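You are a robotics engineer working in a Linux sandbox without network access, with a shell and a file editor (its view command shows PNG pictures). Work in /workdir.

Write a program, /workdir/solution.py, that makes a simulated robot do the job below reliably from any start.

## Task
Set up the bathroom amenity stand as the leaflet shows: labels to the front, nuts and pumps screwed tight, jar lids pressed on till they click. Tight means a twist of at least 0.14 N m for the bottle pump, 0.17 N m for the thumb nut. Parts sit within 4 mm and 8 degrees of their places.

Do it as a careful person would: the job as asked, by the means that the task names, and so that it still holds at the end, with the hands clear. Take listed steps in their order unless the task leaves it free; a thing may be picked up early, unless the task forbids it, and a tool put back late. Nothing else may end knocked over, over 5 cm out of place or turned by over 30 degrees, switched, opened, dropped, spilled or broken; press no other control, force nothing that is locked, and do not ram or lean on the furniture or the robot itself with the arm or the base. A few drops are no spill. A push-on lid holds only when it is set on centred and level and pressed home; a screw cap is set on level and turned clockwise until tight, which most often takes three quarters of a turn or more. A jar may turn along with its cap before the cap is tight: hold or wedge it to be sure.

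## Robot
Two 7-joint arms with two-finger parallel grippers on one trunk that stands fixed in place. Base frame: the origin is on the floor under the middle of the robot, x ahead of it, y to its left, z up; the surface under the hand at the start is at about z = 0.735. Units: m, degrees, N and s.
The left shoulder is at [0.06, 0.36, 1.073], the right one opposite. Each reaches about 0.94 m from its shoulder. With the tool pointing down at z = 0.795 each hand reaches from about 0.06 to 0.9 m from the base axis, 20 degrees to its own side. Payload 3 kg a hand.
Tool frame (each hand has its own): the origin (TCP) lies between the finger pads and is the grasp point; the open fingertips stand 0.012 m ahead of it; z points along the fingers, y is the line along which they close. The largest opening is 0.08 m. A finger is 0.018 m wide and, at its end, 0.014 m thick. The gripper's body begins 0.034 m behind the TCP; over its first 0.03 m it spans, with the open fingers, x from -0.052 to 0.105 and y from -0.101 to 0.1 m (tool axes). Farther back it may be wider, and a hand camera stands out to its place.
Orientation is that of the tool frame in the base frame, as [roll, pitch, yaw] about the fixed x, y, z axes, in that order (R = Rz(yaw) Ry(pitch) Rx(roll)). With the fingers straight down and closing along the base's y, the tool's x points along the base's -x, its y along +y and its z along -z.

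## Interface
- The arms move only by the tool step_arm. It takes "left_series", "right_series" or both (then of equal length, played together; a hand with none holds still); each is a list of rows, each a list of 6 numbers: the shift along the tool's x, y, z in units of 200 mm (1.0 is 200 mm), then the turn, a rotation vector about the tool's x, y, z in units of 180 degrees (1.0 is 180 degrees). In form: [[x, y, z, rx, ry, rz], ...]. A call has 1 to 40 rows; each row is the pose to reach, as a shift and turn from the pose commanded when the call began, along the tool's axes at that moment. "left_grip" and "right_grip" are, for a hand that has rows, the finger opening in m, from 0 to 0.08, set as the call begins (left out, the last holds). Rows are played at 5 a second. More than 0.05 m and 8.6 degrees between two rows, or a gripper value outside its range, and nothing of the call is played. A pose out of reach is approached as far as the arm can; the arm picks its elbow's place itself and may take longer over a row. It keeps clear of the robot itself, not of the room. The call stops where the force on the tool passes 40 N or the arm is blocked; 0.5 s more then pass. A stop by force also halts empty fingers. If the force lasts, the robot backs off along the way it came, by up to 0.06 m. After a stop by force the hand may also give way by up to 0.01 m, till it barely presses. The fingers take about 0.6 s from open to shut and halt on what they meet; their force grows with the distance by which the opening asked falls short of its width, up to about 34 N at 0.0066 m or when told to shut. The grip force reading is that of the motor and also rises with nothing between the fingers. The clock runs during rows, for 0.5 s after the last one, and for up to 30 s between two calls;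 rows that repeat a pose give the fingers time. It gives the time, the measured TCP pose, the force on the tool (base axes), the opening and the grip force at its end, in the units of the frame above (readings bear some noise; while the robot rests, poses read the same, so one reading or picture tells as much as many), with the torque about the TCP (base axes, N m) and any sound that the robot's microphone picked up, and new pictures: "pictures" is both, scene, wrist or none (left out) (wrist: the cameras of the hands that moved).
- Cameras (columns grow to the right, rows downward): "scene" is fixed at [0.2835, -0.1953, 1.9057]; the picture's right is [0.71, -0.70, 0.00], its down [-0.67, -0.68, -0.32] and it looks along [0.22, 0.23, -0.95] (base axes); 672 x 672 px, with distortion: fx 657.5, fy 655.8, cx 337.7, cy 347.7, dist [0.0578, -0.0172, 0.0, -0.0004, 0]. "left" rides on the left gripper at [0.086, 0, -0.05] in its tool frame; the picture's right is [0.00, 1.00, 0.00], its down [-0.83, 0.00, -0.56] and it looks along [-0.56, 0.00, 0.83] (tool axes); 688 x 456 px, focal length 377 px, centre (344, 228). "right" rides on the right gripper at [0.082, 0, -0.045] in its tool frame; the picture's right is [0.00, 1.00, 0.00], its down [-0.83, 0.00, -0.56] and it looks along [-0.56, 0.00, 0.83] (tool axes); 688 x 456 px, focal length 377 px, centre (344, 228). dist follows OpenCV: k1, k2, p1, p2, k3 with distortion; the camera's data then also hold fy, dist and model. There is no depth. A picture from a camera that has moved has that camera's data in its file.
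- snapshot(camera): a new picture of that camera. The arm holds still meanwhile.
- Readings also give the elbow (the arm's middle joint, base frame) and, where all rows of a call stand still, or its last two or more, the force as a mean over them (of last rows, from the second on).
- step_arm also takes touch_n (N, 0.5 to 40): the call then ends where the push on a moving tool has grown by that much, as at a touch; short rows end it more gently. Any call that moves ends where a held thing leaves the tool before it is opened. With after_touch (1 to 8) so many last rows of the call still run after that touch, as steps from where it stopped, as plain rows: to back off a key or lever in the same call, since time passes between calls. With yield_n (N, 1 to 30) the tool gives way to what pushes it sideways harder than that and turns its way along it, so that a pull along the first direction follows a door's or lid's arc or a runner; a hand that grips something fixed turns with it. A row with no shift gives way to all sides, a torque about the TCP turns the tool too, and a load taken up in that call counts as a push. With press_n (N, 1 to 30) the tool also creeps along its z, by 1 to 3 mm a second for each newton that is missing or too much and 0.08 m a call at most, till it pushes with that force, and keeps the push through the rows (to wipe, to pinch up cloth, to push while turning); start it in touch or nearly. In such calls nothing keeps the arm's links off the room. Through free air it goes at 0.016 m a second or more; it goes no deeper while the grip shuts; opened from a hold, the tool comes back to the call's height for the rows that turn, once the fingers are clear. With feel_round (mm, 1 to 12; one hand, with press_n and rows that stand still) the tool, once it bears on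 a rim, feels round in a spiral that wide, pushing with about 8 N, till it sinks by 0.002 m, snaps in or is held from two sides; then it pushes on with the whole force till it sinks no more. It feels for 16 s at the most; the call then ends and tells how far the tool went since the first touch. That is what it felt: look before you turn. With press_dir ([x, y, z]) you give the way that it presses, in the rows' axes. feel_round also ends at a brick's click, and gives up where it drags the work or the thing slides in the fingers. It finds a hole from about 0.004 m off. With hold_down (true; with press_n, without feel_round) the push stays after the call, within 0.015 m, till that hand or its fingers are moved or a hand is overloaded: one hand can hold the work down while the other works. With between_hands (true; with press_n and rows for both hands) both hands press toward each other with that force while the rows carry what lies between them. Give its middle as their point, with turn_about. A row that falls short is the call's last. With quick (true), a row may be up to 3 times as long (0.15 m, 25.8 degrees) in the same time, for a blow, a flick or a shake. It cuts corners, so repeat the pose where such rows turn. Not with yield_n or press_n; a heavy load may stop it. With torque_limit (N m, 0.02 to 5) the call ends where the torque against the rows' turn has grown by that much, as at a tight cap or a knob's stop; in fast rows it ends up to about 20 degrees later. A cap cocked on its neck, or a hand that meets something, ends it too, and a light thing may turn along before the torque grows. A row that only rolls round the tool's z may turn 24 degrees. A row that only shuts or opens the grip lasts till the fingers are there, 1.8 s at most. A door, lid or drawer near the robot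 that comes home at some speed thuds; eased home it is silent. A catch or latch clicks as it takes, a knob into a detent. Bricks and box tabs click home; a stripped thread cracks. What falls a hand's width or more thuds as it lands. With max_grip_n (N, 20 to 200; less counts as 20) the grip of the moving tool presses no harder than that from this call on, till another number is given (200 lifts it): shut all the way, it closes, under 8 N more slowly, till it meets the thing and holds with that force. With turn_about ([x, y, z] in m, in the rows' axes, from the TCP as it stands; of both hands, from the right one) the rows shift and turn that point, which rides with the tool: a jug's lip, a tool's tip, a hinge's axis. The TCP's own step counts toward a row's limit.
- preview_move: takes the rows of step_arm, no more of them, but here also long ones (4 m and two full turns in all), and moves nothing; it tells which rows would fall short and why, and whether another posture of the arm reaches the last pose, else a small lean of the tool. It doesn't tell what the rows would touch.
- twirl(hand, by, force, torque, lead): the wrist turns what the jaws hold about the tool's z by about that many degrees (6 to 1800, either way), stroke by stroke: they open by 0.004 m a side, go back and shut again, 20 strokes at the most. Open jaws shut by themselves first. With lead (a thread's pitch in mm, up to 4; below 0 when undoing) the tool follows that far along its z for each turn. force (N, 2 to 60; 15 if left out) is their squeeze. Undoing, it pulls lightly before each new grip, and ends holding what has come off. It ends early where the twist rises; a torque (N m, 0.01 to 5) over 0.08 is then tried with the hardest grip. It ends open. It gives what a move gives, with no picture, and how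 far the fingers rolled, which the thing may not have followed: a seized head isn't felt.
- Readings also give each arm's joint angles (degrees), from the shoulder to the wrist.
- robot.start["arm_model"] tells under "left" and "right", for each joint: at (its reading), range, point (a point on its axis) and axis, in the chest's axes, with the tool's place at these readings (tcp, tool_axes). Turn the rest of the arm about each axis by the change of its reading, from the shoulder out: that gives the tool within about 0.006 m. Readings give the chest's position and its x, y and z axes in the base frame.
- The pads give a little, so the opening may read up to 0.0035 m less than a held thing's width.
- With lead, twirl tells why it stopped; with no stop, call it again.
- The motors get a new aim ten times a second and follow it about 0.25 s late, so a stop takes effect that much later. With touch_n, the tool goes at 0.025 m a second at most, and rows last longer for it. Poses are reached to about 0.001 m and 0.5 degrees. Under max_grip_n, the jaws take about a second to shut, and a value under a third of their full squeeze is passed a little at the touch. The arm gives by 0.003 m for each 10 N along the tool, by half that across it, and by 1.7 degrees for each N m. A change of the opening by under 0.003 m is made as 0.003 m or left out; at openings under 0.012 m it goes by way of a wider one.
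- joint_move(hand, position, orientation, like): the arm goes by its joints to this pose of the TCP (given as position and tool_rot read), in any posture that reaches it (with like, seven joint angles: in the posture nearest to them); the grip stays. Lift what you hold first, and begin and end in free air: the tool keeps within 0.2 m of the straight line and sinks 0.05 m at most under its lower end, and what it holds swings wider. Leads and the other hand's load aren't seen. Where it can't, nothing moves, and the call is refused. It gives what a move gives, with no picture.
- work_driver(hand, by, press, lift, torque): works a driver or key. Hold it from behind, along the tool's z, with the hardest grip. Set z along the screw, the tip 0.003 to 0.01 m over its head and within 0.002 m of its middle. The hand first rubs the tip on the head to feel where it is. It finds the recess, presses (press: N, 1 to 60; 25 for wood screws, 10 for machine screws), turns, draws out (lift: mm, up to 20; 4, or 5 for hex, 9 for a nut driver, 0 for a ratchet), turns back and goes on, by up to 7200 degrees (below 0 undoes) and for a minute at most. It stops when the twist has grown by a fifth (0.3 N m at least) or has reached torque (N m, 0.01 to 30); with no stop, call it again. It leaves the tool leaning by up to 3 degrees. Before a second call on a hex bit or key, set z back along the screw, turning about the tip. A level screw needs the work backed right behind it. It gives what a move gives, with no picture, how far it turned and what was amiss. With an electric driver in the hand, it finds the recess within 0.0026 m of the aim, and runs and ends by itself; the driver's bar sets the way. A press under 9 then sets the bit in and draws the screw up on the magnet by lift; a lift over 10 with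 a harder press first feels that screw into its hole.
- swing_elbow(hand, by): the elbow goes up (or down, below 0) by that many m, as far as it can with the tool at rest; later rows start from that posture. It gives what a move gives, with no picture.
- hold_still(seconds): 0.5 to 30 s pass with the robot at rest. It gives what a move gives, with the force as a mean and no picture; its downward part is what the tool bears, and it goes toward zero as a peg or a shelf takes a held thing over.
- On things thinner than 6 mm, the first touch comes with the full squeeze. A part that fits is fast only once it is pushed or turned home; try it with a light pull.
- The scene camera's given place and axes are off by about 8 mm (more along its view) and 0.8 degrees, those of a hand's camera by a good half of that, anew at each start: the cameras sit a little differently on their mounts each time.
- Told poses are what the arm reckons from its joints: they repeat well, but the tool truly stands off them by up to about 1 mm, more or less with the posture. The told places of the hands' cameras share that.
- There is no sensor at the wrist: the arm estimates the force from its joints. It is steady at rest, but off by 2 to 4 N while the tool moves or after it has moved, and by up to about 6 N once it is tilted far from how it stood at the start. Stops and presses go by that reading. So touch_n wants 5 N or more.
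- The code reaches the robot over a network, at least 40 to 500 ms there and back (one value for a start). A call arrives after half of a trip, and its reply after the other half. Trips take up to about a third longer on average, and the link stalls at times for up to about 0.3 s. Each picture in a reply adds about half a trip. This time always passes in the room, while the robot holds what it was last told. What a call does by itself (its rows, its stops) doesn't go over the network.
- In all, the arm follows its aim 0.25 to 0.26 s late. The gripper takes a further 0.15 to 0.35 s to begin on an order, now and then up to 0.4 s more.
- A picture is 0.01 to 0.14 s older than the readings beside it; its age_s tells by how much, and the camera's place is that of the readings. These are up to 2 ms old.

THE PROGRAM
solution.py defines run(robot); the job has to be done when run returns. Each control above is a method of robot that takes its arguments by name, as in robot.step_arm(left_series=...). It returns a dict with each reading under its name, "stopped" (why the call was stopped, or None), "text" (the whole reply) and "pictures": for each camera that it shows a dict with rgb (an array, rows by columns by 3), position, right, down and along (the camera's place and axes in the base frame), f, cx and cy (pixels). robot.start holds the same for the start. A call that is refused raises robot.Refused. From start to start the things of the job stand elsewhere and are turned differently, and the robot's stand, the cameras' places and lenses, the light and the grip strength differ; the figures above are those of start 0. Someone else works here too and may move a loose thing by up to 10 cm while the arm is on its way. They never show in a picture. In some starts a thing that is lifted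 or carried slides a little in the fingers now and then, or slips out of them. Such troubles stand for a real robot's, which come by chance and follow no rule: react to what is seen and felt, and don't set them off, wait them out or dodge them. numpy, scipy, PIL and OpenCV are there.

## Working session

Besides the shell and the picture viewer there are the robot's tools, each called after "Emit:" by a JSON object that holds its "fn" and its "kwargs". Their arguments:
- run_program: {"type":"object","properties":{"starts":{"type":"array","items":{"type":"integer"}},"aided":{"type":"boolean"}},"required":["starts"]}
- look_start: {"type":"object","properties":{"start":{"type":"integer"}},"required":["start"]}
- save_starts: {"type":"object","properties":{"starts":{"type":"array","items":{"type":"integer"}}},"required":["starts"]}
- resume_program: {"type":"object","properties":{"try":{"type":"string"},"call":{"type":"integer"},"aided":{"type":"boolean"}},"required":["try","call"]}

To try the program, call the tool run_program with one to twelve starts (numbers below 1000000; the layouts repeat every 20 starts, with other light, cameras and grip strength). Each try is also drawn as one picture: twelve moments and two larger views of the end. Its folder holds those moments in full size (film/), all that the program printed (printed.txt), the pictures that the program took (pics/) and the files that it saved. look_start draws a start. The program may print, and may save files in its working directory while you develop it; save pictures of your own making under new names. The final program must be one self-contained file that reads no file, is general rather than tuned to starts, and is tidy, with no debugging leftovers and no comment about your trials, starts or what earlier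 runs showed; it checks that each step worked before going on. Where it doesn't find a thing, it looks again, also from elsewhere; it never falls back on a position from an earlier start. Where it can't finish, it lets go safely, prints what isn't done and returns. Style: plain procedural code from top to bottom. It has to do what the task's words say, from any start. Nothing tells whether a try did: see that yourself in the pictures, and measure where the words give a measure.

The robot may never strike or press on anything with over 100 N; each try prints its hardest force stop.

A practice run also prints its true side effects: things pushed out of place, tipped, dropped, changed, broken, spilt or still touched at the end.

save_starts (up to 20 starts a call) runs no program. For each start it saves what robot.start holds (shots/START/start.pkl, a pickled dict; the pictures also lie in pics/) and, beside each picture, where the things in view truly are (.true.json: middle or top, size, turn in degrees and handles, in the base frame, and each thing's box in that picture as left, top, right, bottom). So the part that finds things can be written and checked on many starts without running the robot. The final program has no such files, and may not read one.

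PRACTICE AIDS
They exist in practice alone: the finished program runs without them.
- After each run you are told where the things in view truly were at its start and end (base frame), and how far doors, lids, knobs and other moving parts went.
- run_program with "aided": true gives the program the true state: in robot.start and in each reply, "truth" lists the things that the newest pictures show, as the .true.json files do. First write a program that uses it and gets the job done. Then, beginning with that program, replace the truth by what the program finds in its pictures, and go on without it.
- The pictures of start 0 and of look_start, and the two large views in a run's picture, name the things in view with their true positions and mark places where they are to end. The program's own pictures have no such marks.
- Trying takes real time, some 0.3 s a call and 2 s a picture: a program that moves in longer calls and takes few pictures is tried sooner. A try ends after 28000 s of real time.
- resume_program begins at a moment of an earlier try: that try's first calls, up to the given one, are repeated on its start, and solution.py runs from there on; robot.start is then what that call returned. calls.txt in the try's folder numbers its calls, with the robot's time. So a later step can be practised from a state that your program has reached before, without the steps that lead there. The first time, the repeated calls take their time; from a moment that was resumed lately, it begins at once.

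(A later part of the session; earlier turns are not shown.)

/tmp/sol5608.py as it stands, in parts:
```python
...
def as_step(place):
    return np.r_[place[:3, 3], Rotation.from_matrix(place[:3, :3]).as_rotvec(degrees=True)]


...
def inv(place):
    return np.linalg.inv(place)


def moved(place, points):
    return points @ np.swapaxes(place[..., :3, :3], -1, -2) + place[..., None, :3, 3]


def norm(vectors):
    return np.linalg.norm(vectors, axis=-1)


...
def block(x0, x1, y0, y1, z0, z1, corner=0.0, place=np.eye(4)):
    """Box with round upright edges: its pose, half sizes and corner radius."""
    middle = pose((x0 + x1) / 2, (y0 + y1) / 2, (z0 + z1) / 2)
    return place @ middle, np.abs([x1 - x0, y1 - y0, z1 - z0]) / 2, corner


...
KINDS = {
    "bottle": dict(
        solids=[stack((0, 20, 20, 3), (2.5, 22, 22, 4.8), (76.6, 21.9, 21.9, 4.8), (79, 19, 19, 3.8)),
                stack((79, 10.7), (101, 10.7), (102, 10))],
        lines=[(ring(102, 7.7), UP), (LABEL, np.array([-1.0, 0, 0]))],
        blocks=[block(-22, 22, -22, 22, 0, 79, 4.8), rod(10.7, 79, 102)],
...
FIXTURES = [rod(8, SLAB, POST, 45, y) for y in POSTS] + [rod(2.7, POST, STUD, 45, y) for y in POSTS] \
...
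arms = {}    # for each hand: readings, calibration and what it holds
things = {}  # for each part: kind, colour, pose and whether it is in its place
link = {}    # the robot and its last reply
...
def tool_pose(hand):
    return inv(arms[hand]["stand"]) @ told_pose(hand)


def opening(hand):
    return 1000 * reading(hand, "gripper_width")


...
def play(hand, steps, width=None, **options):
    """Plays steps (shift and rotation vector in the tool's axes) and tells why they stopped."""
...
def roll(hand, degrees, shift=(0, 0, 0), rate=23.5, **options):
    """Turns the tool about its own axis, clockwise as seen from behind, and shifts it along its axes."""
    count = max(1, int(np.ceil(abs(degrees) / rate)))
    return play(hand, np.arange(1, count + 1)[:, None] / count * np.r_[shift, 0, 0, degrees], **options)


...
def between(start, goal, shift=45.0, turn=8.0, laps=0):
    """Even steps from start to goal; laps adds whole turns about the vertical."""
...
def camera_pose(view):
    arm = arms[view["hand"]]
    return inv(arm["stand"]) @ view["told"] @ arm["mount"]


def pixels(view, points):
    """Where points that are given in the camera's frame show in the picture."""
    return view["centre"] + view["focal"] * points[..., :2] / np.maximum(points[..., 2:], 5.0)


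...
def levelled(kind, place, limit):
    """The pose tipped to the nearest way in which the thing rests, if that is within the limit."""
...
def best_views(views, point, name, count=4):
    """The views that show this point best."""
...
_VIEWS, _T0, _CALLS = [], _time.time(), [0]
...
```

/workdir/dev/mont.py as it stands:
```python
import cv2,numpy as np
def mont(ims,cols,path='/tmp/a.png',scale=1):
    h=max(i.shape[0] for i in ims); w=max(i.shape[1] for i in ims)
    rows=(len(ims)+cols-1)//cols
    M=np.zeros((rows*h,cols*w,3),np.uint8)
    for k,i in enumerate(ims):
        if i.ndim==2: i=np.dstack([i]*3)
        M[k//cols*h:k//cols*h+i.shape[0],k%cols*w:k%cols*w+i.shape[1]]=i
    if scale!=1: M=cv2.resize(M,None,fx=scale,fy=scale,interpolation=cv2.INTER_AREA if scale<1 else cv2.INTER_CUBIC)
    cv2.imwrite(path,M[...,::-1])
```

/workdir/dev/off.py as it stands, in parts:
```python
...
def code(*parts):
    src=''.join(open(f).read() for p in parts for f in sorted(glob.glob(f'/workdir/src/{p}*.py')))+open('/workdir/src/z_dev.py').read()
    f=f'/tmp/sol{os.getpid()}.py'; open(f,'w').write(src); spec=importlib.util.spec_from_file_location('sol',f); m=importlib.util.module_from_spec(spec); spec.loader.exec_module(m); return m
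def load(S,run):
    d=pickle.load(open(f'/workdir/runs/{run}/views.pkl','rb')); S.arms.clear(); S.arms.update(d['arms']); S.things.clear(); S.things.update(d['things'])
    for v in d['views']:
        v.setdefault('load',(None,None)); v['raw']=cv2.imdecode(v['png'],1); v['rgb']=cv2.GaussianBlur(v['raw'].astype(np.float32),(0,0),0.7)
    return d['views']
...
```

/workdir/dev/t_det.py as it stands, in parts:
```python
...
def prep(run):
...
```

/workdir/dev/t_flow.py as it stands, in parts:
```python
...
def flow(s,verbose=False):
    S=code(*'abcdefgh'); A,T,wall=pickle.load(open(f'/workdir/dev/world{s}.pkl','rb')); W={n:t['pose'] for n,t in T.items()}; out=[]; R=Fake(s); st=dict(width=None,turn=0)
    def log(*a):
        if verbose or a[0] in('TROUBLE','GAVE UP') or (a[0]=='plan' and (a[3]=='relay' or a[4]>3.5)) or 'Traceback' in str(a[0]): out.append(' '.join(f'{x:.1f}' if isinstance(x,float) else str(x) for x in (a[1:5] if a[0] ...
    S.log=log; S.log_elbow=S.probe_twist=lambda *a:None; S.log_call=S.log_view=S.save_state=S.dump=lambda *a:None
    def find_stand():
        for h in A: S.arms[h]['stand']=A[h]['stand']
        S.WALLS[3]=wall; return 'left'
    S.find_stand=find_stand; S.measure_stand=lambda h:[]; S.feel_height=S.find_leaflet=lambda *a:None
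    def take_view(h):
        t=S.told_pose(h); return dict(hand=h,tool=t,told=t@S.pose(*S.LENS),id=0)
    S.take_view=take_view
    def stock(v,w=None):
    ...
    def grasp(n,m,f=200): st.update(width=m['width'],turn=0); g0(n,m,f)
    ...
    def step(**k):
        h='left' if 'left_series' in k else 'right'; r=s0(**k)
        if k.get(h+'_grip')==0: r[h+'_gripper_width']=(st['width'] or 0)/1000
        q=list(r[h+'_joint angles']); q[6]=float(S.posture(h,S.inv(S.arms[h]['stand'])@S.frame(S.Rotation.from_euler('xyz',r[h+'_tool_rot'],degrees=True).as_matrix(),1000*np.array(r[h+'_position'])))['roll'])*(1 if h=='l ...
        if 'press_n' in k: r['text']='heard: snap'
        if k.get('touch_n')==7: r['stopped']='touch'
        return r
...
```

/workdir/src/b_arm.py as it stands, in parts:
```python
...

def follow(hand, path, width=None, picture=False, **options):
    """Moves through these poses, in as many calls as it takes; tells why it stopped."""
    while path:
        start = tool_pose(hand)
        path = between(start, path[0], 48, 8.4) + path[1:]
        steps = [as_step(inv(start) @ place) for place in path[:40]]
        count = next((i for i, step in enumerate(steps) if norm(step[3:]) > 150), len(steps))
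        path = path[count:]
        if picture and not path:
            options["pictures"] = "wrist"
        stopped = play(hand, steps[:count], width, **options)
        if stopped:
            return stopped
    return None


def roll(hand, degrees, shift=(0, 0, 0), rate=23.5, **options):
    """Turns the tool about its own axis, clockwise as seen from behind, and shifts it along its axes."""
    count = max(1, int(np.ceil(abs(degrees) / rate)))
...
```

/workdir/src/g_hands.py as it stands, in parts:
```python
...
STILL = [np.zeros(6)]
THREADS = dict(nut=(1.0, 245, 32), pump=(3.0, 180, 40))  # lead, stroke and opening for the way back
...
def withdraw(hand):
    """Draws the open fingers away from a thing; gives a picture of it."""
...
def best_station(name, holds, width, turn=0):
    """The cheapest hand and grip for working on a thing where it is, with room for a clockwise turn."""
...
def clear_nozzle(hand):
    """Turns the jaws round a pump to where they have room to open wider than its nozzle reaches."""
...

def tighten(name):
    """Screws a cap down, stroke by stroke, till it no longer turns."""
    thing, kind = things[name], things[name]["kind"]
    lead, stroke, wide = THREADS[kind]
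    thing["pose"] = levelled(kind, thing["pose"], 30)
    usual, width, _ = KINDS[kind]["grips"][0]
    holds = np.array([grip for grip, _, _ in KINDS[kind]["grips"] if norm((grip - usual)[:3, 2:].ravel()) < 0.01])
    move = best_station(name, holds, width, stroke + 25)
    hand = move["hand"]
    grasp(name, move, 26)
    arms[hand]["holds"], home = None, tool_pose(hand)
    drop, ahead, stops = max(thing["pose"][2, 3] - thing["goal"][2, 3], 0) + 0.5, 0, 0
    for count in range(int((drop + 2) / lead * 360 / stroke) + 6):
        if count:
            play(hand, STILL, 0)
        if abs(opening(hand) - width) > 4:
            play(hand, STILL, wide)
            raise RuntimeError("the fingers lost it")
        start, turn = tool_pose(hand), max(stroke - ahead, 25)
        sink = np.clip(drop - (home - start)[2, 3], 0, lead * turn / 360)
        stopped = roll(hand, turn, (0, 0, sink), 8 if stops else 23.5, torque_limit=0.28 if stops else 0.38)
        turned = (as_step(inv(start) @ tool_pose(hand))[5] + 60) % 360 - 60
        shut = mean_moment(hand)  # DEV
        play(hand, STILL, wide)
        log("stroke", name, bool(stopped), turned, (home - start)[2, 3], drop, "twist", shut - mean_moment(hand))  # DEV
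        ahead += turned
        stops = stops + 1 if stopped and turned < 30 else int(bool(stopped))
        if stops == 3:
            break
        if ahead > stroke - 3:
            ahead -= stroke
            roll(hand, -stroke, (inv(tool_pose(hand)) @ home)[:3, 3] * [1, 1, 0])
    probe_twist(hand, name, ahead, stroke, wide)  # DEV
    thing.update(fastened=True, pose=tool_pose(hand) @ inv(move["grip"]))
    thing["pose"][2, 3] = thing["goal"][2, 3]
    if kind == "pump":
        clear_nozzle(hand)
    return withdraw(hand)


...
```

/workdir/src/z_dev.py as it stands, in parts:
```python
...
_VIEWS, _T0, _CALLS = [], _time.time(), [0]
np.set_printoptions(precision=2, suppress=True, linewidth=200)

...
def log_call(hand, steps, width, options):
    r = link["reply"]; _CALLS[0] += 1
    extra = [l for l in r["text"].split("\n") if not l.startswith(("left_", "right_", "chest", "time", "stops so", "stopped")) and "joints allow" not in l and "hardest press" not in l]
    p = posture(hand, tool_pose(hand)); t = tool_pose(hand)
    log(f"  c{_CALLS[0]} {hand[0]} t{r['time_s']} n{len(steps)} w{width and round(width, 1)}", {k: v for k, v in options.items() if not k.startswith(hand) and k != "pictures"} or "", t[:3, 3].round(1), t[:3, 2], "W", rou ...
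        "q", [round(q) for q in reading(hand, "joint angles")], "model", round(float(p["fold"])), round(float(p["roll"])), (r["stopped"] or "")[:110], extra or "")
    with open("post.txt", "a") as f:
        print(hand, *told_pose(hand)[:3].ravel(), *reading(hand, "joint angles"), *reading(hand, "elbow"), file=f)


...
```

View /tmp/a.png

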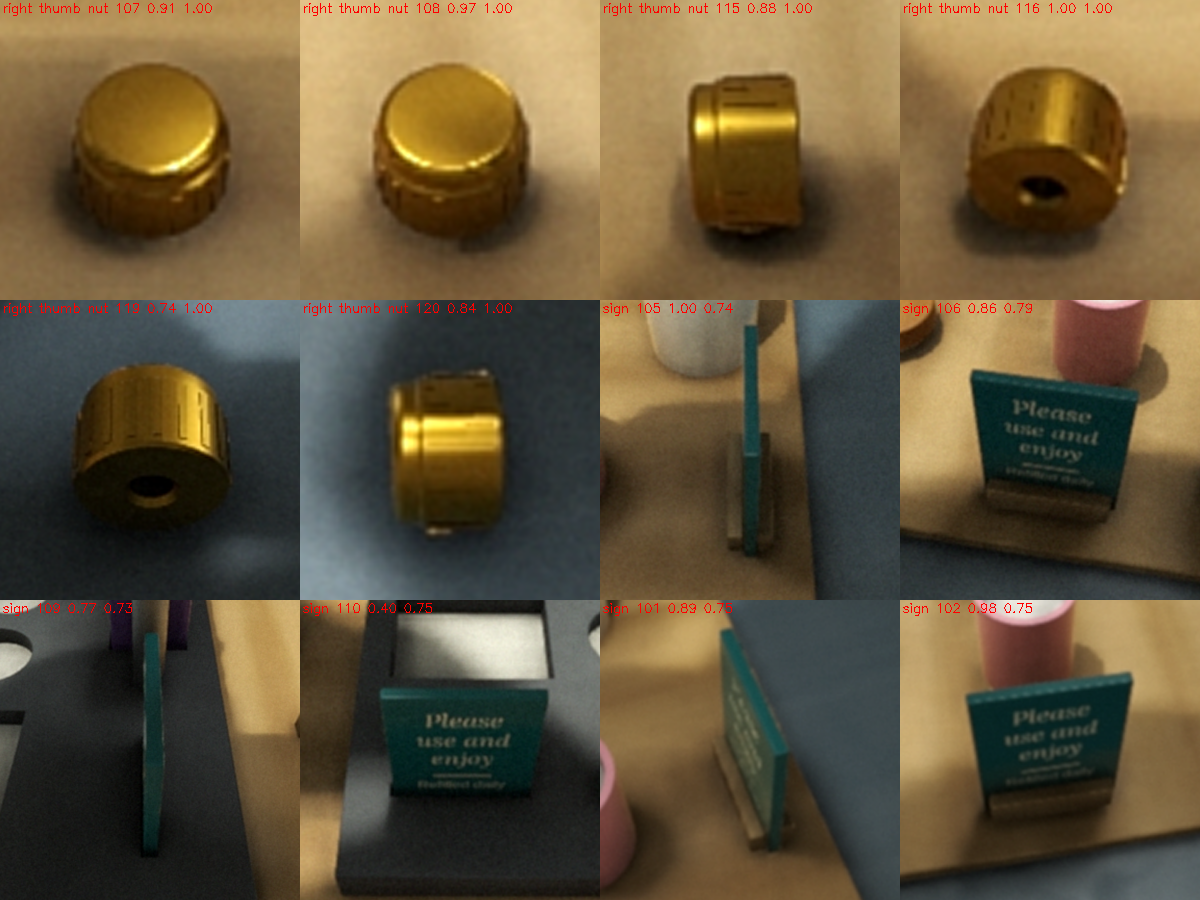

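```bash
cd /workdir; cp -r src src_012; python3 - <<'E'
import sys; sys.path.insert(0,'/workdir/dev'); from ed import *
fn('b','follow','''
def follow(hand, path, width=None, picture=False, **options):
    """Moves through these poses, in as many calls as it takes; tells why it stopped."""
    for _ in range(len(path) // 12 + 4):
        if not path:
            return None
        start = tool_pose(hand)
        path = between(start, path[0], 48, 8.4) + path[1:]
        steps = [as_step(inv(start) @ place) for place in path[:40]]
        count = next((i for i, step in enumerate(steps) if norm(step[3:]) > 150), len(steps))
        path = path[count:]
        if picture and not path:
            options["pictures"] = "wrist"
        stopped = play(hand, steps[:count], width, **options)
        if stopped:
            return stopped
    return "the arm doesn't follow" if path else None
''')
sub('z','''    r = link["reply"]; _CALLS[0] += 1
''','''    r = link["reply"]; _CALLS[0] += 1
    if _time.time() - _T0 > _LIMIT:
        raise TimeoutError("dev time limit")
''')
sub('z','np.set_printoptions','_LIMIT = 4200\nnp.set_printoptions')
fn('z','mean_moment',''); fn('z','probe_twist','')
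fn('g','tighten','''
def tighten(name):
    """Screws a cap down, stroke by stroke, till it no longer turns."""
    thing, kind = things[name], things[name]["kind"]
    lead, stroke, wide = THREADS[kind]
    thing["pose"] = levelled(kind, thing["pose"], 30)
    usual, width, _ = KINDS[kind]["grips"][0]
    holds = np.array([grip for grip, _, _ in KINDS[kind]["grips"] if norm((grip - usual)[:3, 2:].ravel()) < 0.01])
    move = best_station(name, holds, width, stroke + 25)
    hand = move["hand"]
    grasp(name, move, 32)
    arms[hand]["holds"], home = None, tool_pose(hand)
    drop, ahead, stops = max(thing["pose"][2, 3] - thing["goal"][2, 3], 0) + 0.8, 0, 0
    due = 360 * drop / lead
    while stops < 3 and due > -900:
        if opening(hand) > width + 4:
            play(hand, STILL, 0)
        if abs(opening(hand) - width) > 4:
            play(hand, STILL, wide)
            raise RuntimeError("the fingers lost it")
        start, turn = tool_pose(hand), max(stroke - ahead, 25)
        sink, near = np.clip(drop - (home - start)[2, 3], 0, lead * turn / 360), stops or due < turn
        stopped = roll(hand, turn, (0, 0, sink), 10 if near else 23.5, torque_limit=0.28 if near else 0.38)
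        turned = (as_step(inv(start) @ tool_pose(hand))[5] + 60) % 360 - 60
        play(hand, STILL, wide)
        log("stroke", name, bool(stopped), turned, (home - start)[2, 3], due, stops)  # DEV
        due, ahead = due - max(turned, 30), ahead + turned
        stops = stops + 1 if stopped and turned < 100 else int(bool(stopped))
        if ahead > stroke - 3 and stops < 3:
            ahead -= stroke
            roll(hand, -stroke)
    thing.update(fastened=True, pose=tool_pose(hand) @ inv(move["grip"]))
    thing["pose"][2, 3] = thing["goal"][2, 3]
    if kind == "pump":
        clear_nozzle(hand)
    return withdraw(hand)
''')
E
grep -h "stroke" runs/012_start154/log.txt runs/012_start112/log.txt | cut -c1-90 | awk '{printf "%s %s %s %s %s| ", $2,$5,$6,$7,$10; if (NR%5==0) print ""}' | head -40
cd dev; sed -i 's/S.log_elbow=S.probe_twist=/S.log_elbow=/' t_flow.py; export OMP_NUM_THREADS=1
(timeout 500 python3 t_flow.py 0 2 5 7 10 13 16 19 > /tmp/f1.txt 2>&1 &) ; timeout 500 python3 t_flow.py 1 3 6 8 11 15 17 > /tmp/f2.txt 2>&1; sleep 20; cat /tmp/f1.txt /tmp/f2.txt | cut -c1-700
```

```text
left False 245.3 0.0 -0.02| left False 244.901 0.7 0.02| left False 245.2 1.5 0.0| left False 244.799 2.3 0.0| left False 245.5 2.701 0.11| 
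left False 244.4 3.801 0.02| left False 245.5 4.001 0.03| left False 244.7 4.7 0.02| left False 244.0 5.9 0.25| left False 245.4 5.801 0.04| 
left False 245.3 5.5 0.04| left False 244.8 5.4 0.09| left False 244.7 6.001 0.05| left False 245.5 5.4 0.06| left False 244.7 5.6 0.06| 
left False 245.001 5.9 0.15| right False 245.301 0.0 -0.02| right False 244.8 0.7 0.01| right False 245.2 1.5 -0.05| right False 244.8 2.4 0.04| 
right False 244.9 3.0 0.02| right False 245.3 3.4 0.0| right False 245.1 4.2 -0.05| right False 245.0 5.3 -0.05| right False 244.6 5.2 0.01| 
right False 244.9 5.5 0.07| right False 245.0 6.1 0.01| right False 245.4 6.7 -0.04| right False 244.8 6.101 0.01| right False 244.9 6.1 -0.03| 
right False 245.2 6.6 -0.02| right False 244.9 6.2 -0.05| right True 7.5 6.6 0.08| shampoo 180.001 0.0 7.968 | shampoo 180.101 1.9 7.968 | 
shampoo 180.3 2.9 7.968 | shampoo 179.8 5.201 7.968 | shampoo 179.798 6.7 7.968 | shampoo 179.898 8.101 7.968 | shampoo 179.599 8.0 7.968 | 
shampoo 18.9 7.7 7.968 | shampoo 24.0 7.0 7.968 | shampoo 5.3 7.0 7.968 | shower False 180.0 0.0 0.0| shower False 180.201 1.199 0.0| 
shower False 179.899 2.9 0.06| shower False 180.3 3.899 -0.09| shower False 179.399 5.7 0.11| shower True 19.4 6.6 0.0| shower True 21.9 6.001 0.0| 
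shower True 5.8 6.001 -0.01| body False 180.1 0.0 0.0| body False 180.1 1.401 -0.01| body False 180.1 2.9 0.0| body False 179.899 4.8 0.0| 
body False 179.199 6.1 0.23| body True 90.499 7.4 -0.19| body True 8.7 6.8 -0.02| body True 7.6 6.8 -0.01| left False 245.1 0.0 -0.11| 
left False 245.099 1.1 -0.04| left False 245.3 2.1 0.01| left False 244.4 2.3 -0.02| left False 245.2 3.1 -0.01| left False 245.001 3.9 -0.01| 
left False 244.801 4.6 -0.01| left False 245.4 5.2 -0.02| left False 244.4 4.8 -0.07| left False 245.5 5.4 -0.13| left False 245.3 5.8 -0.04| 
left False 244.699 5.3 -0.01| left False 245.499 5.399 0.02| left False 244.5 5.599 0.01| left False 244.999 5.099 0.11| left False 244.702 5.098 0.19| 
right False 245.4 0.0 -0.02| right False 245.1 0.5 0.02| right False 244.901 1.5 0.0| right False 244.401 2.3 0.01| right False 245.7 2.7 0.02| 
right False 244.7 3.0 0.04| right False 245.0 4.3 0.01| right False 245.101 4.8 -0.01| right False 245.1 5.7 -0.08| right False 245.1 5.7 -0.07| 
right False 244.701 6.0 -0.05| right True 183.2 5.6 0.08| right False 61.8 5.2 -0.1| right False 244.801 5.3 -0.03| right False 245.2 5.7 -0.01| 
right False 245.1 5.5 -0.07| right False 245.0 5.8 -0.08| shampoo 180.1 0.0 7.643 | shampoo 180.301 1.0 7.643 | shampoo 179.699 3.1 7.643 | 
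shampoo 77.7 4.4 7.643 | shampoo 102.5 5.1 7.643 | shampoo 179.397 5.9 7.643 | shampoo 28.8 7.3 7.643 | shampoo 18.3 7.1 7.643 | 
shampoo 10.4 7.0 7.643 | shower False 179.8 0.0 0.01| shower False 179.996 1.7 0.0| shower False 180.602 2.5 -0.05| shower False 179.7 4.9 0.0| 
shower False 179.599 6.2 0.12| shower True 26.6 7.5 -0.13| shower True 10.1 7.1 0.0| shower True 8.1 7.2 0.0| body False 180.102 0.0 -0.02| 
body False 179.899 1.4 0.01| body False 180.201 3.1 0.01| body False 179.8 4.1 0.0| body False 180.201 6.1 0.0| body True 97.1 7.6 -0.08| 
body True 34.2 7.799 -0.05| body True 9.699 7.899 0.0| body False 38.6 7.899 0.12| body True 25.4 8.1 0.01| body True 11.9 7.8 -0.02| 
body True 8.1 7.9 -0.03| 0 [588. -20.] cpu 49 sim 1589: locking bar right relay 0.3; shampoo bottle left relay 4.4; soap dish left relay 1.0; The stand is set up.
2 [685. -20.] cpu 196 sim 1615: locking bar right relay 9.1; TROUBLE body lotion bottle no grip has room; TROUBLE body lotion bottle no grip has room; TROUBLE body lotion bottle no grip has room; TROUBLE body lotion bottle no grip has room; TROUBLE body lotion bottle no grip has room; TROUBLE body lotion bottle no grip has room; TROUBLE body lotion bottle no grip has room; TROUBLE body lotion bottle no grip has room; TROUBLE body lotion bottle no grip has room; TROUBLE body lotion bottle no grip has room; GAVE UP body lotion bottle the body lotion bottle can't be brought into its place; gave up body lotion bottle the body lotion bottle can't be brought into its place; right thumb nut left re
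5 [587. -70.] cpu 120 sim 1647: locking bar right relay 0.2; shampoo bottle left relay 1.4; shampoo bottle right final 5.6; right mug right relay 1.3; right mug right final 7.8; soap dish left relay 0.2; The stand is set up.
7 [635.  81.] cpu 128 sim 1630: locking bar left relay 0.4; shampoo bottle left relay 1.3; shampoo bottle right relay 4.8; soap dish right relay 2.9; The stand is set up.
1 [ 686. -171.] cpu 35 sim 1561: locking bar right relay 2.0; body lotion pump left final 4.4; The stand is set up.
3 [685. -70.] cpu 45 sim 1542: locking bar right relay 5.9; right thumb nut left relay 0.0; The stand is set up.
6 [ 635. -120.] cpu 254 sim 1693: locking bar right relay 0.0; TROUBLE shower gel bottle no grip has room; TROUBLE shower gel bottle no grip has room; TROUBLE shower gel bottle no grip has room; TROUBLE shower gel bottle no grip has room; TROUBLE shower gel bottle no grip has room; TROUBLE shower gel bottle no grip has room; TROUBLE shower gel bottle no grip has room; TROUBLE shower gel bottle no grip has room; TROUBLE shower gel bottle no grip has room; TROUBLE shower gel bottle no grip has room; GAVE UP shower gel bottle the shower gel bottle can't be brought into its place; gave up shower gel bottle the shower gel bottle can't be brought into its place; right thumb nut left relay 0.0; soa
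8 [ 637. -120.] cpu 83 sim 1626: locking bar right relay 0.6; body lotion bottle left relay 5.3; body lotion bottle right relay 5.3; right thumb nut left relay 0.0; The stand is set up.
11 [ 588. -170.] cpu 81 sim 1618: locking bar right relay 1.7; right mug right relay 0.9; right mug right relay 4.6; The stand is set up.
```

```bash
cd /workdir; grep -v "^  e" runs/012_start118/log.txt | grep -n -A28 "plan locking bar" | head -60 | cut -c1-220; cd dev; cat t_world.py | head -40; ls *.pkl; python3 - <<'E'
from off import *
import pickle
S=code('a')
for s in (0,1,2,3,5,6,7,8,10,11,13,15,16,17,19):
    A,T,wall=pickle.load(open(f'/workdir/dev/world{s}.pkl','rb'))
    o=[]
    for n,t in T.items():
        p=t['pose']
        if p is not None and (p[2,2]<0.995): o.append(f"{n}: at {p[:3,3].round()} z {p[:3,2].round(2)} x {p[:3,0].round(1)}")
    print(s,A['left']['stand'][:2,3].round(),'; '.join(o))
E
```

```text
94:plan locking bar right relay 5.913 grip [ -1.27   0.58  15.94  14.33 -23.32  73.02] 44.128 62.128 62.128 to [-170.     30.33    1.93   -0.      0.     -0.  ]
95-  c67 r t206.7 n3 w62.1  [150.    0.8 151.5] [ 0.16  0.4  -0.9 ] W 61.8 F [-1.4, -1.4, -1.4] q [16, 59, 3, 60, 23, 48, -71] model 48 69  
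96-  c68 r t207.9 n3 wNone  [150.4   0.9  94.7] [ 0.16  0.4  -0.9 ] W 61.8 F [-1.2, -0.1, -0.2] q [15, 65, 4, 57, 23, 44, -72] model 45 71  
97-before grasp locking bar 0.821 0.318 [ 0.16 -0.07 -0.03] [0.11 0.42 0.39] view 25
98-  c69 r t209.5 n4 wNone  [151.4   1.5  79.5] [ 0.16  0.41 -0.9 ] W 61.8 F [-1.8, 0.2, -1.1] q [15, 67, 5, 56, 23, 44, -73] model 44 71  
99-  c70 r t213.6 n17 wNone {'touch_n': 9} [153.    1.3  35.7] [ 0.16  0.41 -0.9 ] W 61.8 F [-1.9, 0.2, 0.6] q [15, 74, 6, 50, 23, 43, -73] model 44 71  
100-  c71 r t215.3 n1 w0 {'max_grip_n': 200} [153.    1.4  35.4] [ 0.16  0.41 -0.9 ] W 37.4 F [-0.8, -0.5, 1.6] q [15, 74, 6, 50, 23, 43, -73] model 44 71  
101-  c72 r t216.5 n1 w62.1  [153.    1.4  36.1] [ 0.16  0.41 -0.9 ] W 62.5 F [-1.3, -0.7, -1.0] q [15, 74, 6, 50, 23, 43, -73] model 44 71  
102-TROUBLE locking bar the fingers didn't find it
103-  c73 r t217.8 n3 wNone  [153.    1.4  36. ] [ 0.16  0.41 -0.9 ] W 62.5 F [-1.2, -0.7, -1.0] q [15, 74, 6, 50, 23, 43, -73] model 44 71  
104-  c74 r t220.6 n11 wNone {'touch_n': 20} [151.7   1.8  81.4] [ 0.16  0.41 -0.9 ] W 62.5 F [0.0, 0.2, -1.5] q [15, 67, 6, 56, 22, 44, -72] model 45 71  
105-  c75 r t223.2 n6 w80  [137.2 -89.6 150.4] [ 0.06  0.3  -0.95] W 79.5 F [0.0, -0.7, -0.2] q [11, 54, 1, 66, 20, 55, -79] model 55 76  
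106-  c76 r t225.0 n2 wNone  [138.4 -91.5 150.7] [ 0.06  0.3  -0.95] W 79.5 F [-2.2, 1.3, -1.4] q [11, 54, 1, 65, 20, 55, -79] model 55 76  
107-  c77 r t228.7 n15 w80  [104.8   0.5 172.4] [-0.01 -0.   -1.  ] W 79.5 F [-0.4, -0.6, 0.1] q [31, 60, -18, 51, 17, 72, 16] model 71 -22  
108-  c78 r t231.2 n2 wNone  [105.    0.8 172.7] [-0.  0. -1.] W 79.5 F [-0.1, -0.5, -0.9] q [21, 58, 1, 53, 0, 70, 22] model 69 -22  
109-located locking bar 0.659 True 2 [137.82 -57.16  20.89  -0.     0.   164.02] views [26, 27]
110-  c79 r t235.2 n2 w80  [ 88.3 -57.7 173.2] [-0.    0.01 -1.  ] W 79.5 F [-1.5, 0.3, -0.4] q [18, 47, 0, 72, 0, 61, 18] model 61 -18  
111-  c80 r t236.3 n2 wNone  [ 89.2 -57.4 173.4] [ 0. -0. -1.] W 79.5 F [-1.3, 1.1, -1.4] q [18, 47, 0, 71, 0, 62, 18] model 61 -18  
112-  c81 r t239.2 n11 w80  [ 129.2 -105.5  172.9] [-0. -0. -1.] W 79.5 F [-1.4, 1.5, -0.8] q [7, 55, 13, 58, -11, 68, -62] model 67 67  
113-  c82 r t241.4 n2 wNone  [ 129.3 -105.5  173. ] [-0. -0. -1.] W 79.5 F [0.4, 0.1, 0.0] q [13, 55, 1, 58, -1, 67, -66] model 67 66  
114-  c83 r t248.4 n17 w80  [132.9 -56.9 180.9] [ 0.34 -0.   -0.94] W 79.5 F [-1.5, -0.7, -1.9] q [7, 47, 14, 79, -25, 39, -148] model 36 157  
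115-  c84 r t250.6 n2 wNone  [133.  -56.6 180.5] [ 0.34 -0.   -0.94] W 79.5 F [-0.7, 0.8, -0.6] q [17, 46, 1, 79, -12, 37, -154] model 36 157  
116-located locking bar 0.507 False 3 [137.56 -56.77  20.66   0.01  -0.   164.02] views [28, 29, 30]
117:plan locking bar right relay 2.186 grip [  0.     0.    14.7   -4.71  -4.71 -89.91] 38 56 56 to [-170.     70.33    0.      0.      0.    180.  ]
118-  c85 r t258.2 n17 w56  [137.7 -57.3 170.8] [ 0.03  0.1  -0.99] W 55.5 F [-0.6, 1.2, -1.2] q [19, 58, -7, 53, 12, 66, -62] model 65 60  
119-  c86 r t259.7 n4 wNone  [136.9 -56.9  95.1] [ 0.03  0.1  -0.99] W 55.5 F [-0.1, 0.1, -0.1] q [19, 65, -6, 53, 12, 60, -63] model 59 60  
120-before grasp locking bar 0.531 0.612 [-0.03  0.    0.01] [ 0.4  -0.03  0.14] view 31
121-  c87 r t261.3 n4 wNone  [138.5 -57.3  77.4] [ 0.03  0.1  -0.99] W 55.5 F [0.3, 0.3, -0.9] q [19, 67, -5, 51, 12, 59, -63] model 59 60  
122-  c88 r t265.1 n16 wNone {'touch_n': 9} [137.9 -56.4  35.6] [ 0.03  0.1  -0.99] W 55.5 F [0.2, 0.2, 0.8] q [18, 72, -5, 48, 12, 58, -63] model 57 60  
123-  c89 r t266.8 n1 w0 {'max_grip_n': 200} [138.2 -56.4  35.6] [ 0.03  0.09 -1.  ] W 37.4 F [-0.5, 0.4, -0.7] q [18, 73, -5, 47, 11, 58, -63] model 57 60  
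124-  c90 r t269.1 n8 wNone {'touch_n': 14} [137.7 -56.8  65.4] [ 0.03  0.09 -1.  ] W 37.4 F [-0.8, 0.4, -3.1] q [20, 69, -8, 50, 14, 59, -64] model 58 60  
125-  c91 r t272.4 n13 wNone  [-170.2   68.5  185.3] [ 0.    0.11 -0.99] W 37.4 F [0.0, -0.1, -1.7] q [39, 16, -2, 123, 9, 38, -60] model 37 57  
126-  c92 r t274.2 n6 wNone  [-169.9   70.9   43.3] [-0.    0.1  -0.99] W 37.4 F [0.4, 0.5, -0.8] q [39, 34, 0, 121, 13, 23, -63] model 22 59  
127-in hand locking bar 0.344 0.344 [ 0.32 -0.83  0.01  0.35 -0.29 -0.22] view 32
128-  c93 r t277.2 n6 wNone  [-171.3   70.2   20. ] [-0.    0.1  -0.99] W 37.4 F [0.3, -0.2, -1.2] q [38, 37, 0, 120, 13, 20, -64] model 20 59  
129-  c94 r t279.5 n11 wNone {'touch_n': 7} [-170.3   70.9   14.4] [-0.01  0.1  -1.  ] W 37.4 F [-2.7, 1.7, 2.9] q [38, 38, 0, 119, 13, 21, -64] model 21 59 stopped in row 8 (right hand): the force on the tool changed by
130-lowered locking bar -0.355
131-  c95 r t280.7 n1 w56  [-171.3   70.7   14.7] [-0.01  0.1  -1.  ] W 56.2 F [-0.8, 1.5, -0.6] q [38, 38, 0, 119, 13, 21, -64] model 20 59  
132-  c96 r t284.1 n14 wNone {'touch_n': 11} [-170.1   71.1   74.3] [-0.01  0.1  -1.  ] W 56.2 F [-0.8, 0.9, -0.6] q [39, 29, 0, 122, 11, 26, -62] model 26 58  
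133-  c97 r t288.1 n16 w80  [-120.8   70.1  151.9] [-0.  0. -1.] W 79.9 F [-0.6, -0.3, -0.3] q [26, 26, 10, 111, -6, 43, -140] model 43 145  
134-  c98 r t289.1 n2 wNone  [-119.9   70.6  151.9] [-0. -0. -1.] W 79.9 F [-1.5, 0.3, -1.0] q [26, 27, 10, 111, -6, 43, -140] model 43 144  
135-  c99 r t296.0 n19 w80  [-201.7   71.1  152.1] [ 0.    0.01 -1.  ] W 79.9 F [0.2, 0.7, -0.5] q [52, 18, -12, 126, 6, 37, 5] model 37 -9  
136-  c100 r t297.4 n4 w80  [-218.3   69.6  151.9] [-0. -0. -1.] W 79.9 F [0.1, -0.2, 0.0] q [60, 16, -18, 128, 9, 37, 36] model 36 -42  
137-  c101 r t299.8 n2 wNone  [-219.1   71.2  151.9] [-0. -0. -1.] W 79.9 F [0.0, -1.8, 0.0] q [42, 16, 0, 128, 0, 36, 42] model 36 -42  
138-located locking bar 0.529 False 3 [-170.44   69.79   -0.33    0.      0.03  179.97] views [33, 34, 35]
139-===== shampoo bottle 299.8
140-  c102 r t306.9 n16 wNone  [-254.7 -290.6  327. ] [ 0. -0. -1.] W 79.9 F [-0.2, 0.3, 0.4] q [22, -33, -20, 150, -12, 61, 10] model 60 0  
141-  c103 r t310.0 n2 wNone  [-257.1 -290.1  328.8] [ 0. -0. -1.] W 79.9 F [0.0, -0.2, -2.0] q [2, -31, -2, 151, -1, 60, 1] model 61 0  
142-  c104 l t312.1 n7 w80  [  1.6 423.3 201. ] [-0.01 -0.   -1.  ] W 79.5 F [-0.7, 0.1, 1.0] q [-4, 22, 5, 109, -3, 49, 2] model 49 1  
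143-  c105 l t313.1 n2 wNone  [  2.1 423.7 200.2] [ 0.01  0.   -1.  ] W 79.5 F [0.6, -0.5, -0.1] q [-4, 22, 5, 109, -3, 48, 3] model 48 1  
144-  c106 l t316.1 n11 w80  [ 43.4 374.8 199.9] [ 0.    0.01 -1.  ] W 79.5 F [-0.3, -0.3, 0.6] q [11, 29, -7, 98, 4, 53, 83] model 53 86  
145-  c107 l t317.1 n2 wNone  [ 41.9 375.7 200.8] [-0.   -0.01 -1.  ] W 79.5 F [-0.9, 0.1, 0.0] q [10, 29, -6, 98, 4, 53, 82] model 53 84  
--
257:plan locking bar left final 0.463 grip [  0.    0.   13.7  -0.   -0.  -90. ] 38 56 56 to [45. 42. 98.  0.  0.  0.]
258-  c176 l t506.7 n4 w56  [-169.7  136.   151.5] [-0.01  0.   -1.  ] W 55.9 F [0.4, -0.1, 0.7] q [40, 15, -8, 128, 3, 37, -59] model 37 -57  
259-  c177 l t508.1 n4 wNone  [-169.2  136.1   73.4] [ 0.01 -0.   -1.  ] W 55.9 F [0.4, -0.1, 1.0] q [39, 26, -6, 128, 5, 26, -60] model 26 -57  
260-before grasp locking bar 0.644 0.736 [ 0.2  -0.   -0.15] [-0.36 -0.37 -0.06] view 61
261-  c178 l t509.7 n4 wNone  [-170.5  135.9   54.8] [ 0.01 -0.   -1.  ] W 55.9 F [0.5, -0.6, 2.4] q [38, 28, -5, 128, 5, 24, -60] model 24 -57  
262-  c179 l t513.6 n16 wNone {'touch_n': 9} [-170.2  136.    13.6] [-0.01  0.   -1.  ] W 55.9 F [-0.6, -0.6, -0.1] q [37, 34, -4, 126, 6, 21, -61] model 21 -57  
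263-  c180 l t515.3 n1 w0 {'max_grip_n': 200} [-170.3  136.    13.7] [-0.01  0.   -1.  ] W 37.4 F [-0.2, -0.6, 0.1] q [37, 34, -4, 126, 6, 21, -61] model 21 -57  
"""detect all parts in the survey runs once, keep the worlds for planner tests"""
from t_det import *
import t_det
KEY={'bottle_o':'shampoo bottle','bottle_g':'shower gel bottle','bottle_p':'body lotion bottle'}
W0=S.WALLS[3]
for s in map(int,sys.argv[1:]):
    V=prep(sorted(glob.glob(f'/workdir/runs/00[89]_start{s}'))[-1].split('/')[-1]); S.WALLS[3]=W0; S.find_leaflet(V[23:24] if len(V)<30 else V[1:6]+V[20:25]); V=V[:23] if len(V)<30 else V
    S.things.clear()
    for n,k,c,g,b in S.PARTS: S.things[n]=dict(kind=k,colour=c,pose=None,base=None,goal=S.pose(*g))
    for n in sorted(S.things,key=lambda n:S.things[n]['colour']=='white'):
        k=S.things[n]['kind']; m,p=S.search(n,V,((-380,-610),(400,600)),S.HOLDERS.get(k,[]))
        if k=='bottle': p,sure=S.face_label(n,p,S.best_views(V,S.middle_of(k,p),n,8))
        S.things[n]['pose']=p
    pickle.dump((S.arms,S.things,S.WALLS[3]),open(f'/workdir/dev/world{s%20}.pkl','wb'))
cal14.pkl
world0.pkl
world1.pkl
world10.pkl
world11.pkl
world13.pkl
world15.pkl
world16.pkl
world17.pkl
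world19.pkl
world2.pkl
world3.pkl
world5.pkl
world6.pkl
world7.pkl
world8.pkl
0 [588. -20.] shampoo bottle: at [177. 447.   7.] z [0.18 0.27 0.95] x [-0.5 -0.8  0.3]; soap dish: at [-155.  240.    5.] z [-0.11  0.    0.99] x [0.4 0.9 0. ]; soap: at [ -66. -443.    5.] z [ 0.02 -0.22  0.97] x [0.2 1.  0.2]
1 [ 686. -171.] 
2 [685. -20.] body lotion bottle: at [168. 430.  22.] z [ 0.  1. -0.] x [ 1. -0.  0.]; soap dish: at [-127.  -22.    7.] z [-0.25 -0.01  0.97] x [ 1.  -0.   0.2]
3 [685. -70.] soap: at [ -89. -432.    8.] z [ 0.01 -0.29  0.96] x [-1.   0.1  0. ]
5 [587. -70.] shampoo bottle: at [ 23. 460.  22.] z [-0.  1.  0.] x [-0.  0. -1.]; left mug: at [ 218. -373.   25.] z [0.99 0.14 0.03] x [ 0.1 -0.7 -0.7]
6 [ 635. -120.] shower gel bottle: at [ 70. 431.  22.] z [-0.  1. -0.] x [-0. -0. -1.]; left mug: at [ 135. -438.    7.] z [ 0.   -0.28  0.96] x [-0.7 -0.7 -0.2]
7 [635.  81.] shampoo bottle: at [ 48. 444.  22.] z [-0.24  0.97 -0.  ] x [1.  0.2 0. ]; left mug: at [ 123. -449.    5.] z [-0.   -0.21  0.98] x [1.  0.1 0. ]; soap dish: at [-130.   68.    6.] z [-0.23  0.    0.97] x [ 1.  -0.1  0.2]; soap: at [ -94. -432.    8.] z [-0.   -0.26  0.97] x [-0.9  0.4  0.1]
8 [ 637. -120.] body lotion bottle: at [132. 431.  22.] z [ 0.  1. -0.] x [-0.  0.  1.]; soap dish: at [-155.  195.    4.] z [-0.11  0.01  0.99] x [0.9 0.5 0.1]; soap: at [-136. -420.    7.] z [-0.18  0.    0.98] x [-0.2  1.  -0. ]
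10 [586. -19.] shampoo bottle: at [  9. 445.  22.] z [ 0.74  0.67 -0.  ] x [0. 0. 1.]; left mug: at [ 217. -431.   26.] z [ 0.99 -0.16  0.04] x [ 0.1  0.2 -1. ]; soap: at [ -69. -449.    5.] z [-0.09 -0.3   0.95] x [0.3 0.9 0.3]
11 [ 588. -170.] left mug: at [ 107. -464.   25.] z [-0.15 -0.99  0.03] x [-0.8  0.1 -0.6]; soap dish: at [-151.  252.    5.] z [-0.13 -0.    0.99] x [-0.3  1.  -0. ]; soap: at [ -90. -444.    5.] z [ 0.02 -0.2   0.98] x [1.  0.2 0. ]
13 [686.  29.] shampoo bottle: at [ 13. 445.  22.] z [-0.24  0.97 -0.  ] x [1.  0.2 0. ]; soap dish: at [-123.  254.    8.] z [-0.18  0.01  0.98] x [0.7 0.7 0.1]; soap: at [ -50. -445.    5.] z [ 0.01 -0.18  0.98] x [0.6 0.8 0.1]
15 [ 686. -120.] soap dish: at [-138.  171.    5.] z [-0.18  0.    0.98] x [ 1.  -0.1  0.2]
16 [687. -20.] shampoo bottle: at [ 29. 441.  22.] z [ 0.5   0.87 -0.  ] x [-0.  0.  1.]; soap: at [ -97. -446.    5.] z [-0.03 -0.27  0.96] x [0.1 1.  0.3]
17 [ 585. -171.] shampoo bottle: at [ 47. 446.  22.] z [-0.26  0.97 -0.  ] x [-0.  0.  1.]; soap dish: at [-135.  240.    5.] z [-0.2   0.    0.98] x [-1.   0.  -0.2]
19 [635. -20.] shampoo bottle: at [ 20. 447.   5.] z [-0.    0.2   0.98] x [-0.7 -0.7  0.1]; soap dish: at [-136.  253.    6.] z [-0.16  0.    0.99] x [-0.9  0.4 -0.1]
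```

```bash
cd /workdir/dev; ls ../runs | tr '\n' ' '; python3 - <<'E'
from t_det import *
V=prep('008_start102' if os.path.exists('/workdir/runs/008_start102') else glob.glob('/workdir/runs/00[89]_start102')[0].split('/')[-1])
A,T,wall=pickle.load(open('/workdir/dev/world2.pkl','rb')); S.things.update(T)
vs=S.best_views(V,np.array([168,470,22.]),'body lotion bottle',4)
ims=[]
for v in vs:
    im=np.clip(v['raw']*1.2,0,255).astype(np.uint8).copy()
    for b in (S.FIXTURES[4],S.block(48,300,540,560,0,200)):
        c=S.moved(b[0],np.array([[i,j,k] for i in(-1,1) for j in(-1,1) for k in(-1,1)])*b[1]); u=S.pixels(v,S.moved(S.inv(S.camera_pose(v)),c))
        for a in range(8):
            for m in(1,2,4):
                if a<a^m: cv2.line(im,tuple(map(int,u[a])),tuple(map(int,u[a^m])),(255,0,0),1)
    ims.append(im[::-1,::-1].copy())
mont(ims,2)
E
```

```text
002_start0 003_start14 004_start14 005_start14 006_start14 007_start14 007_start34 007_start54 008_start100 008_start102 008_start105 008_start106 008_start107 008_start108 008_start110 008_start111 008_start113 008_start115 008_start117 008_start119 009_start101 009_start103 009_start108 009_start116 010_start100 010_start101 010_start105 010_start111 010_start114 011_start101 011_start114 011_start121 011_start134 012_start104 012_start109 012_start112 012_start118 012_start120 012_start141 012_start154 
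```

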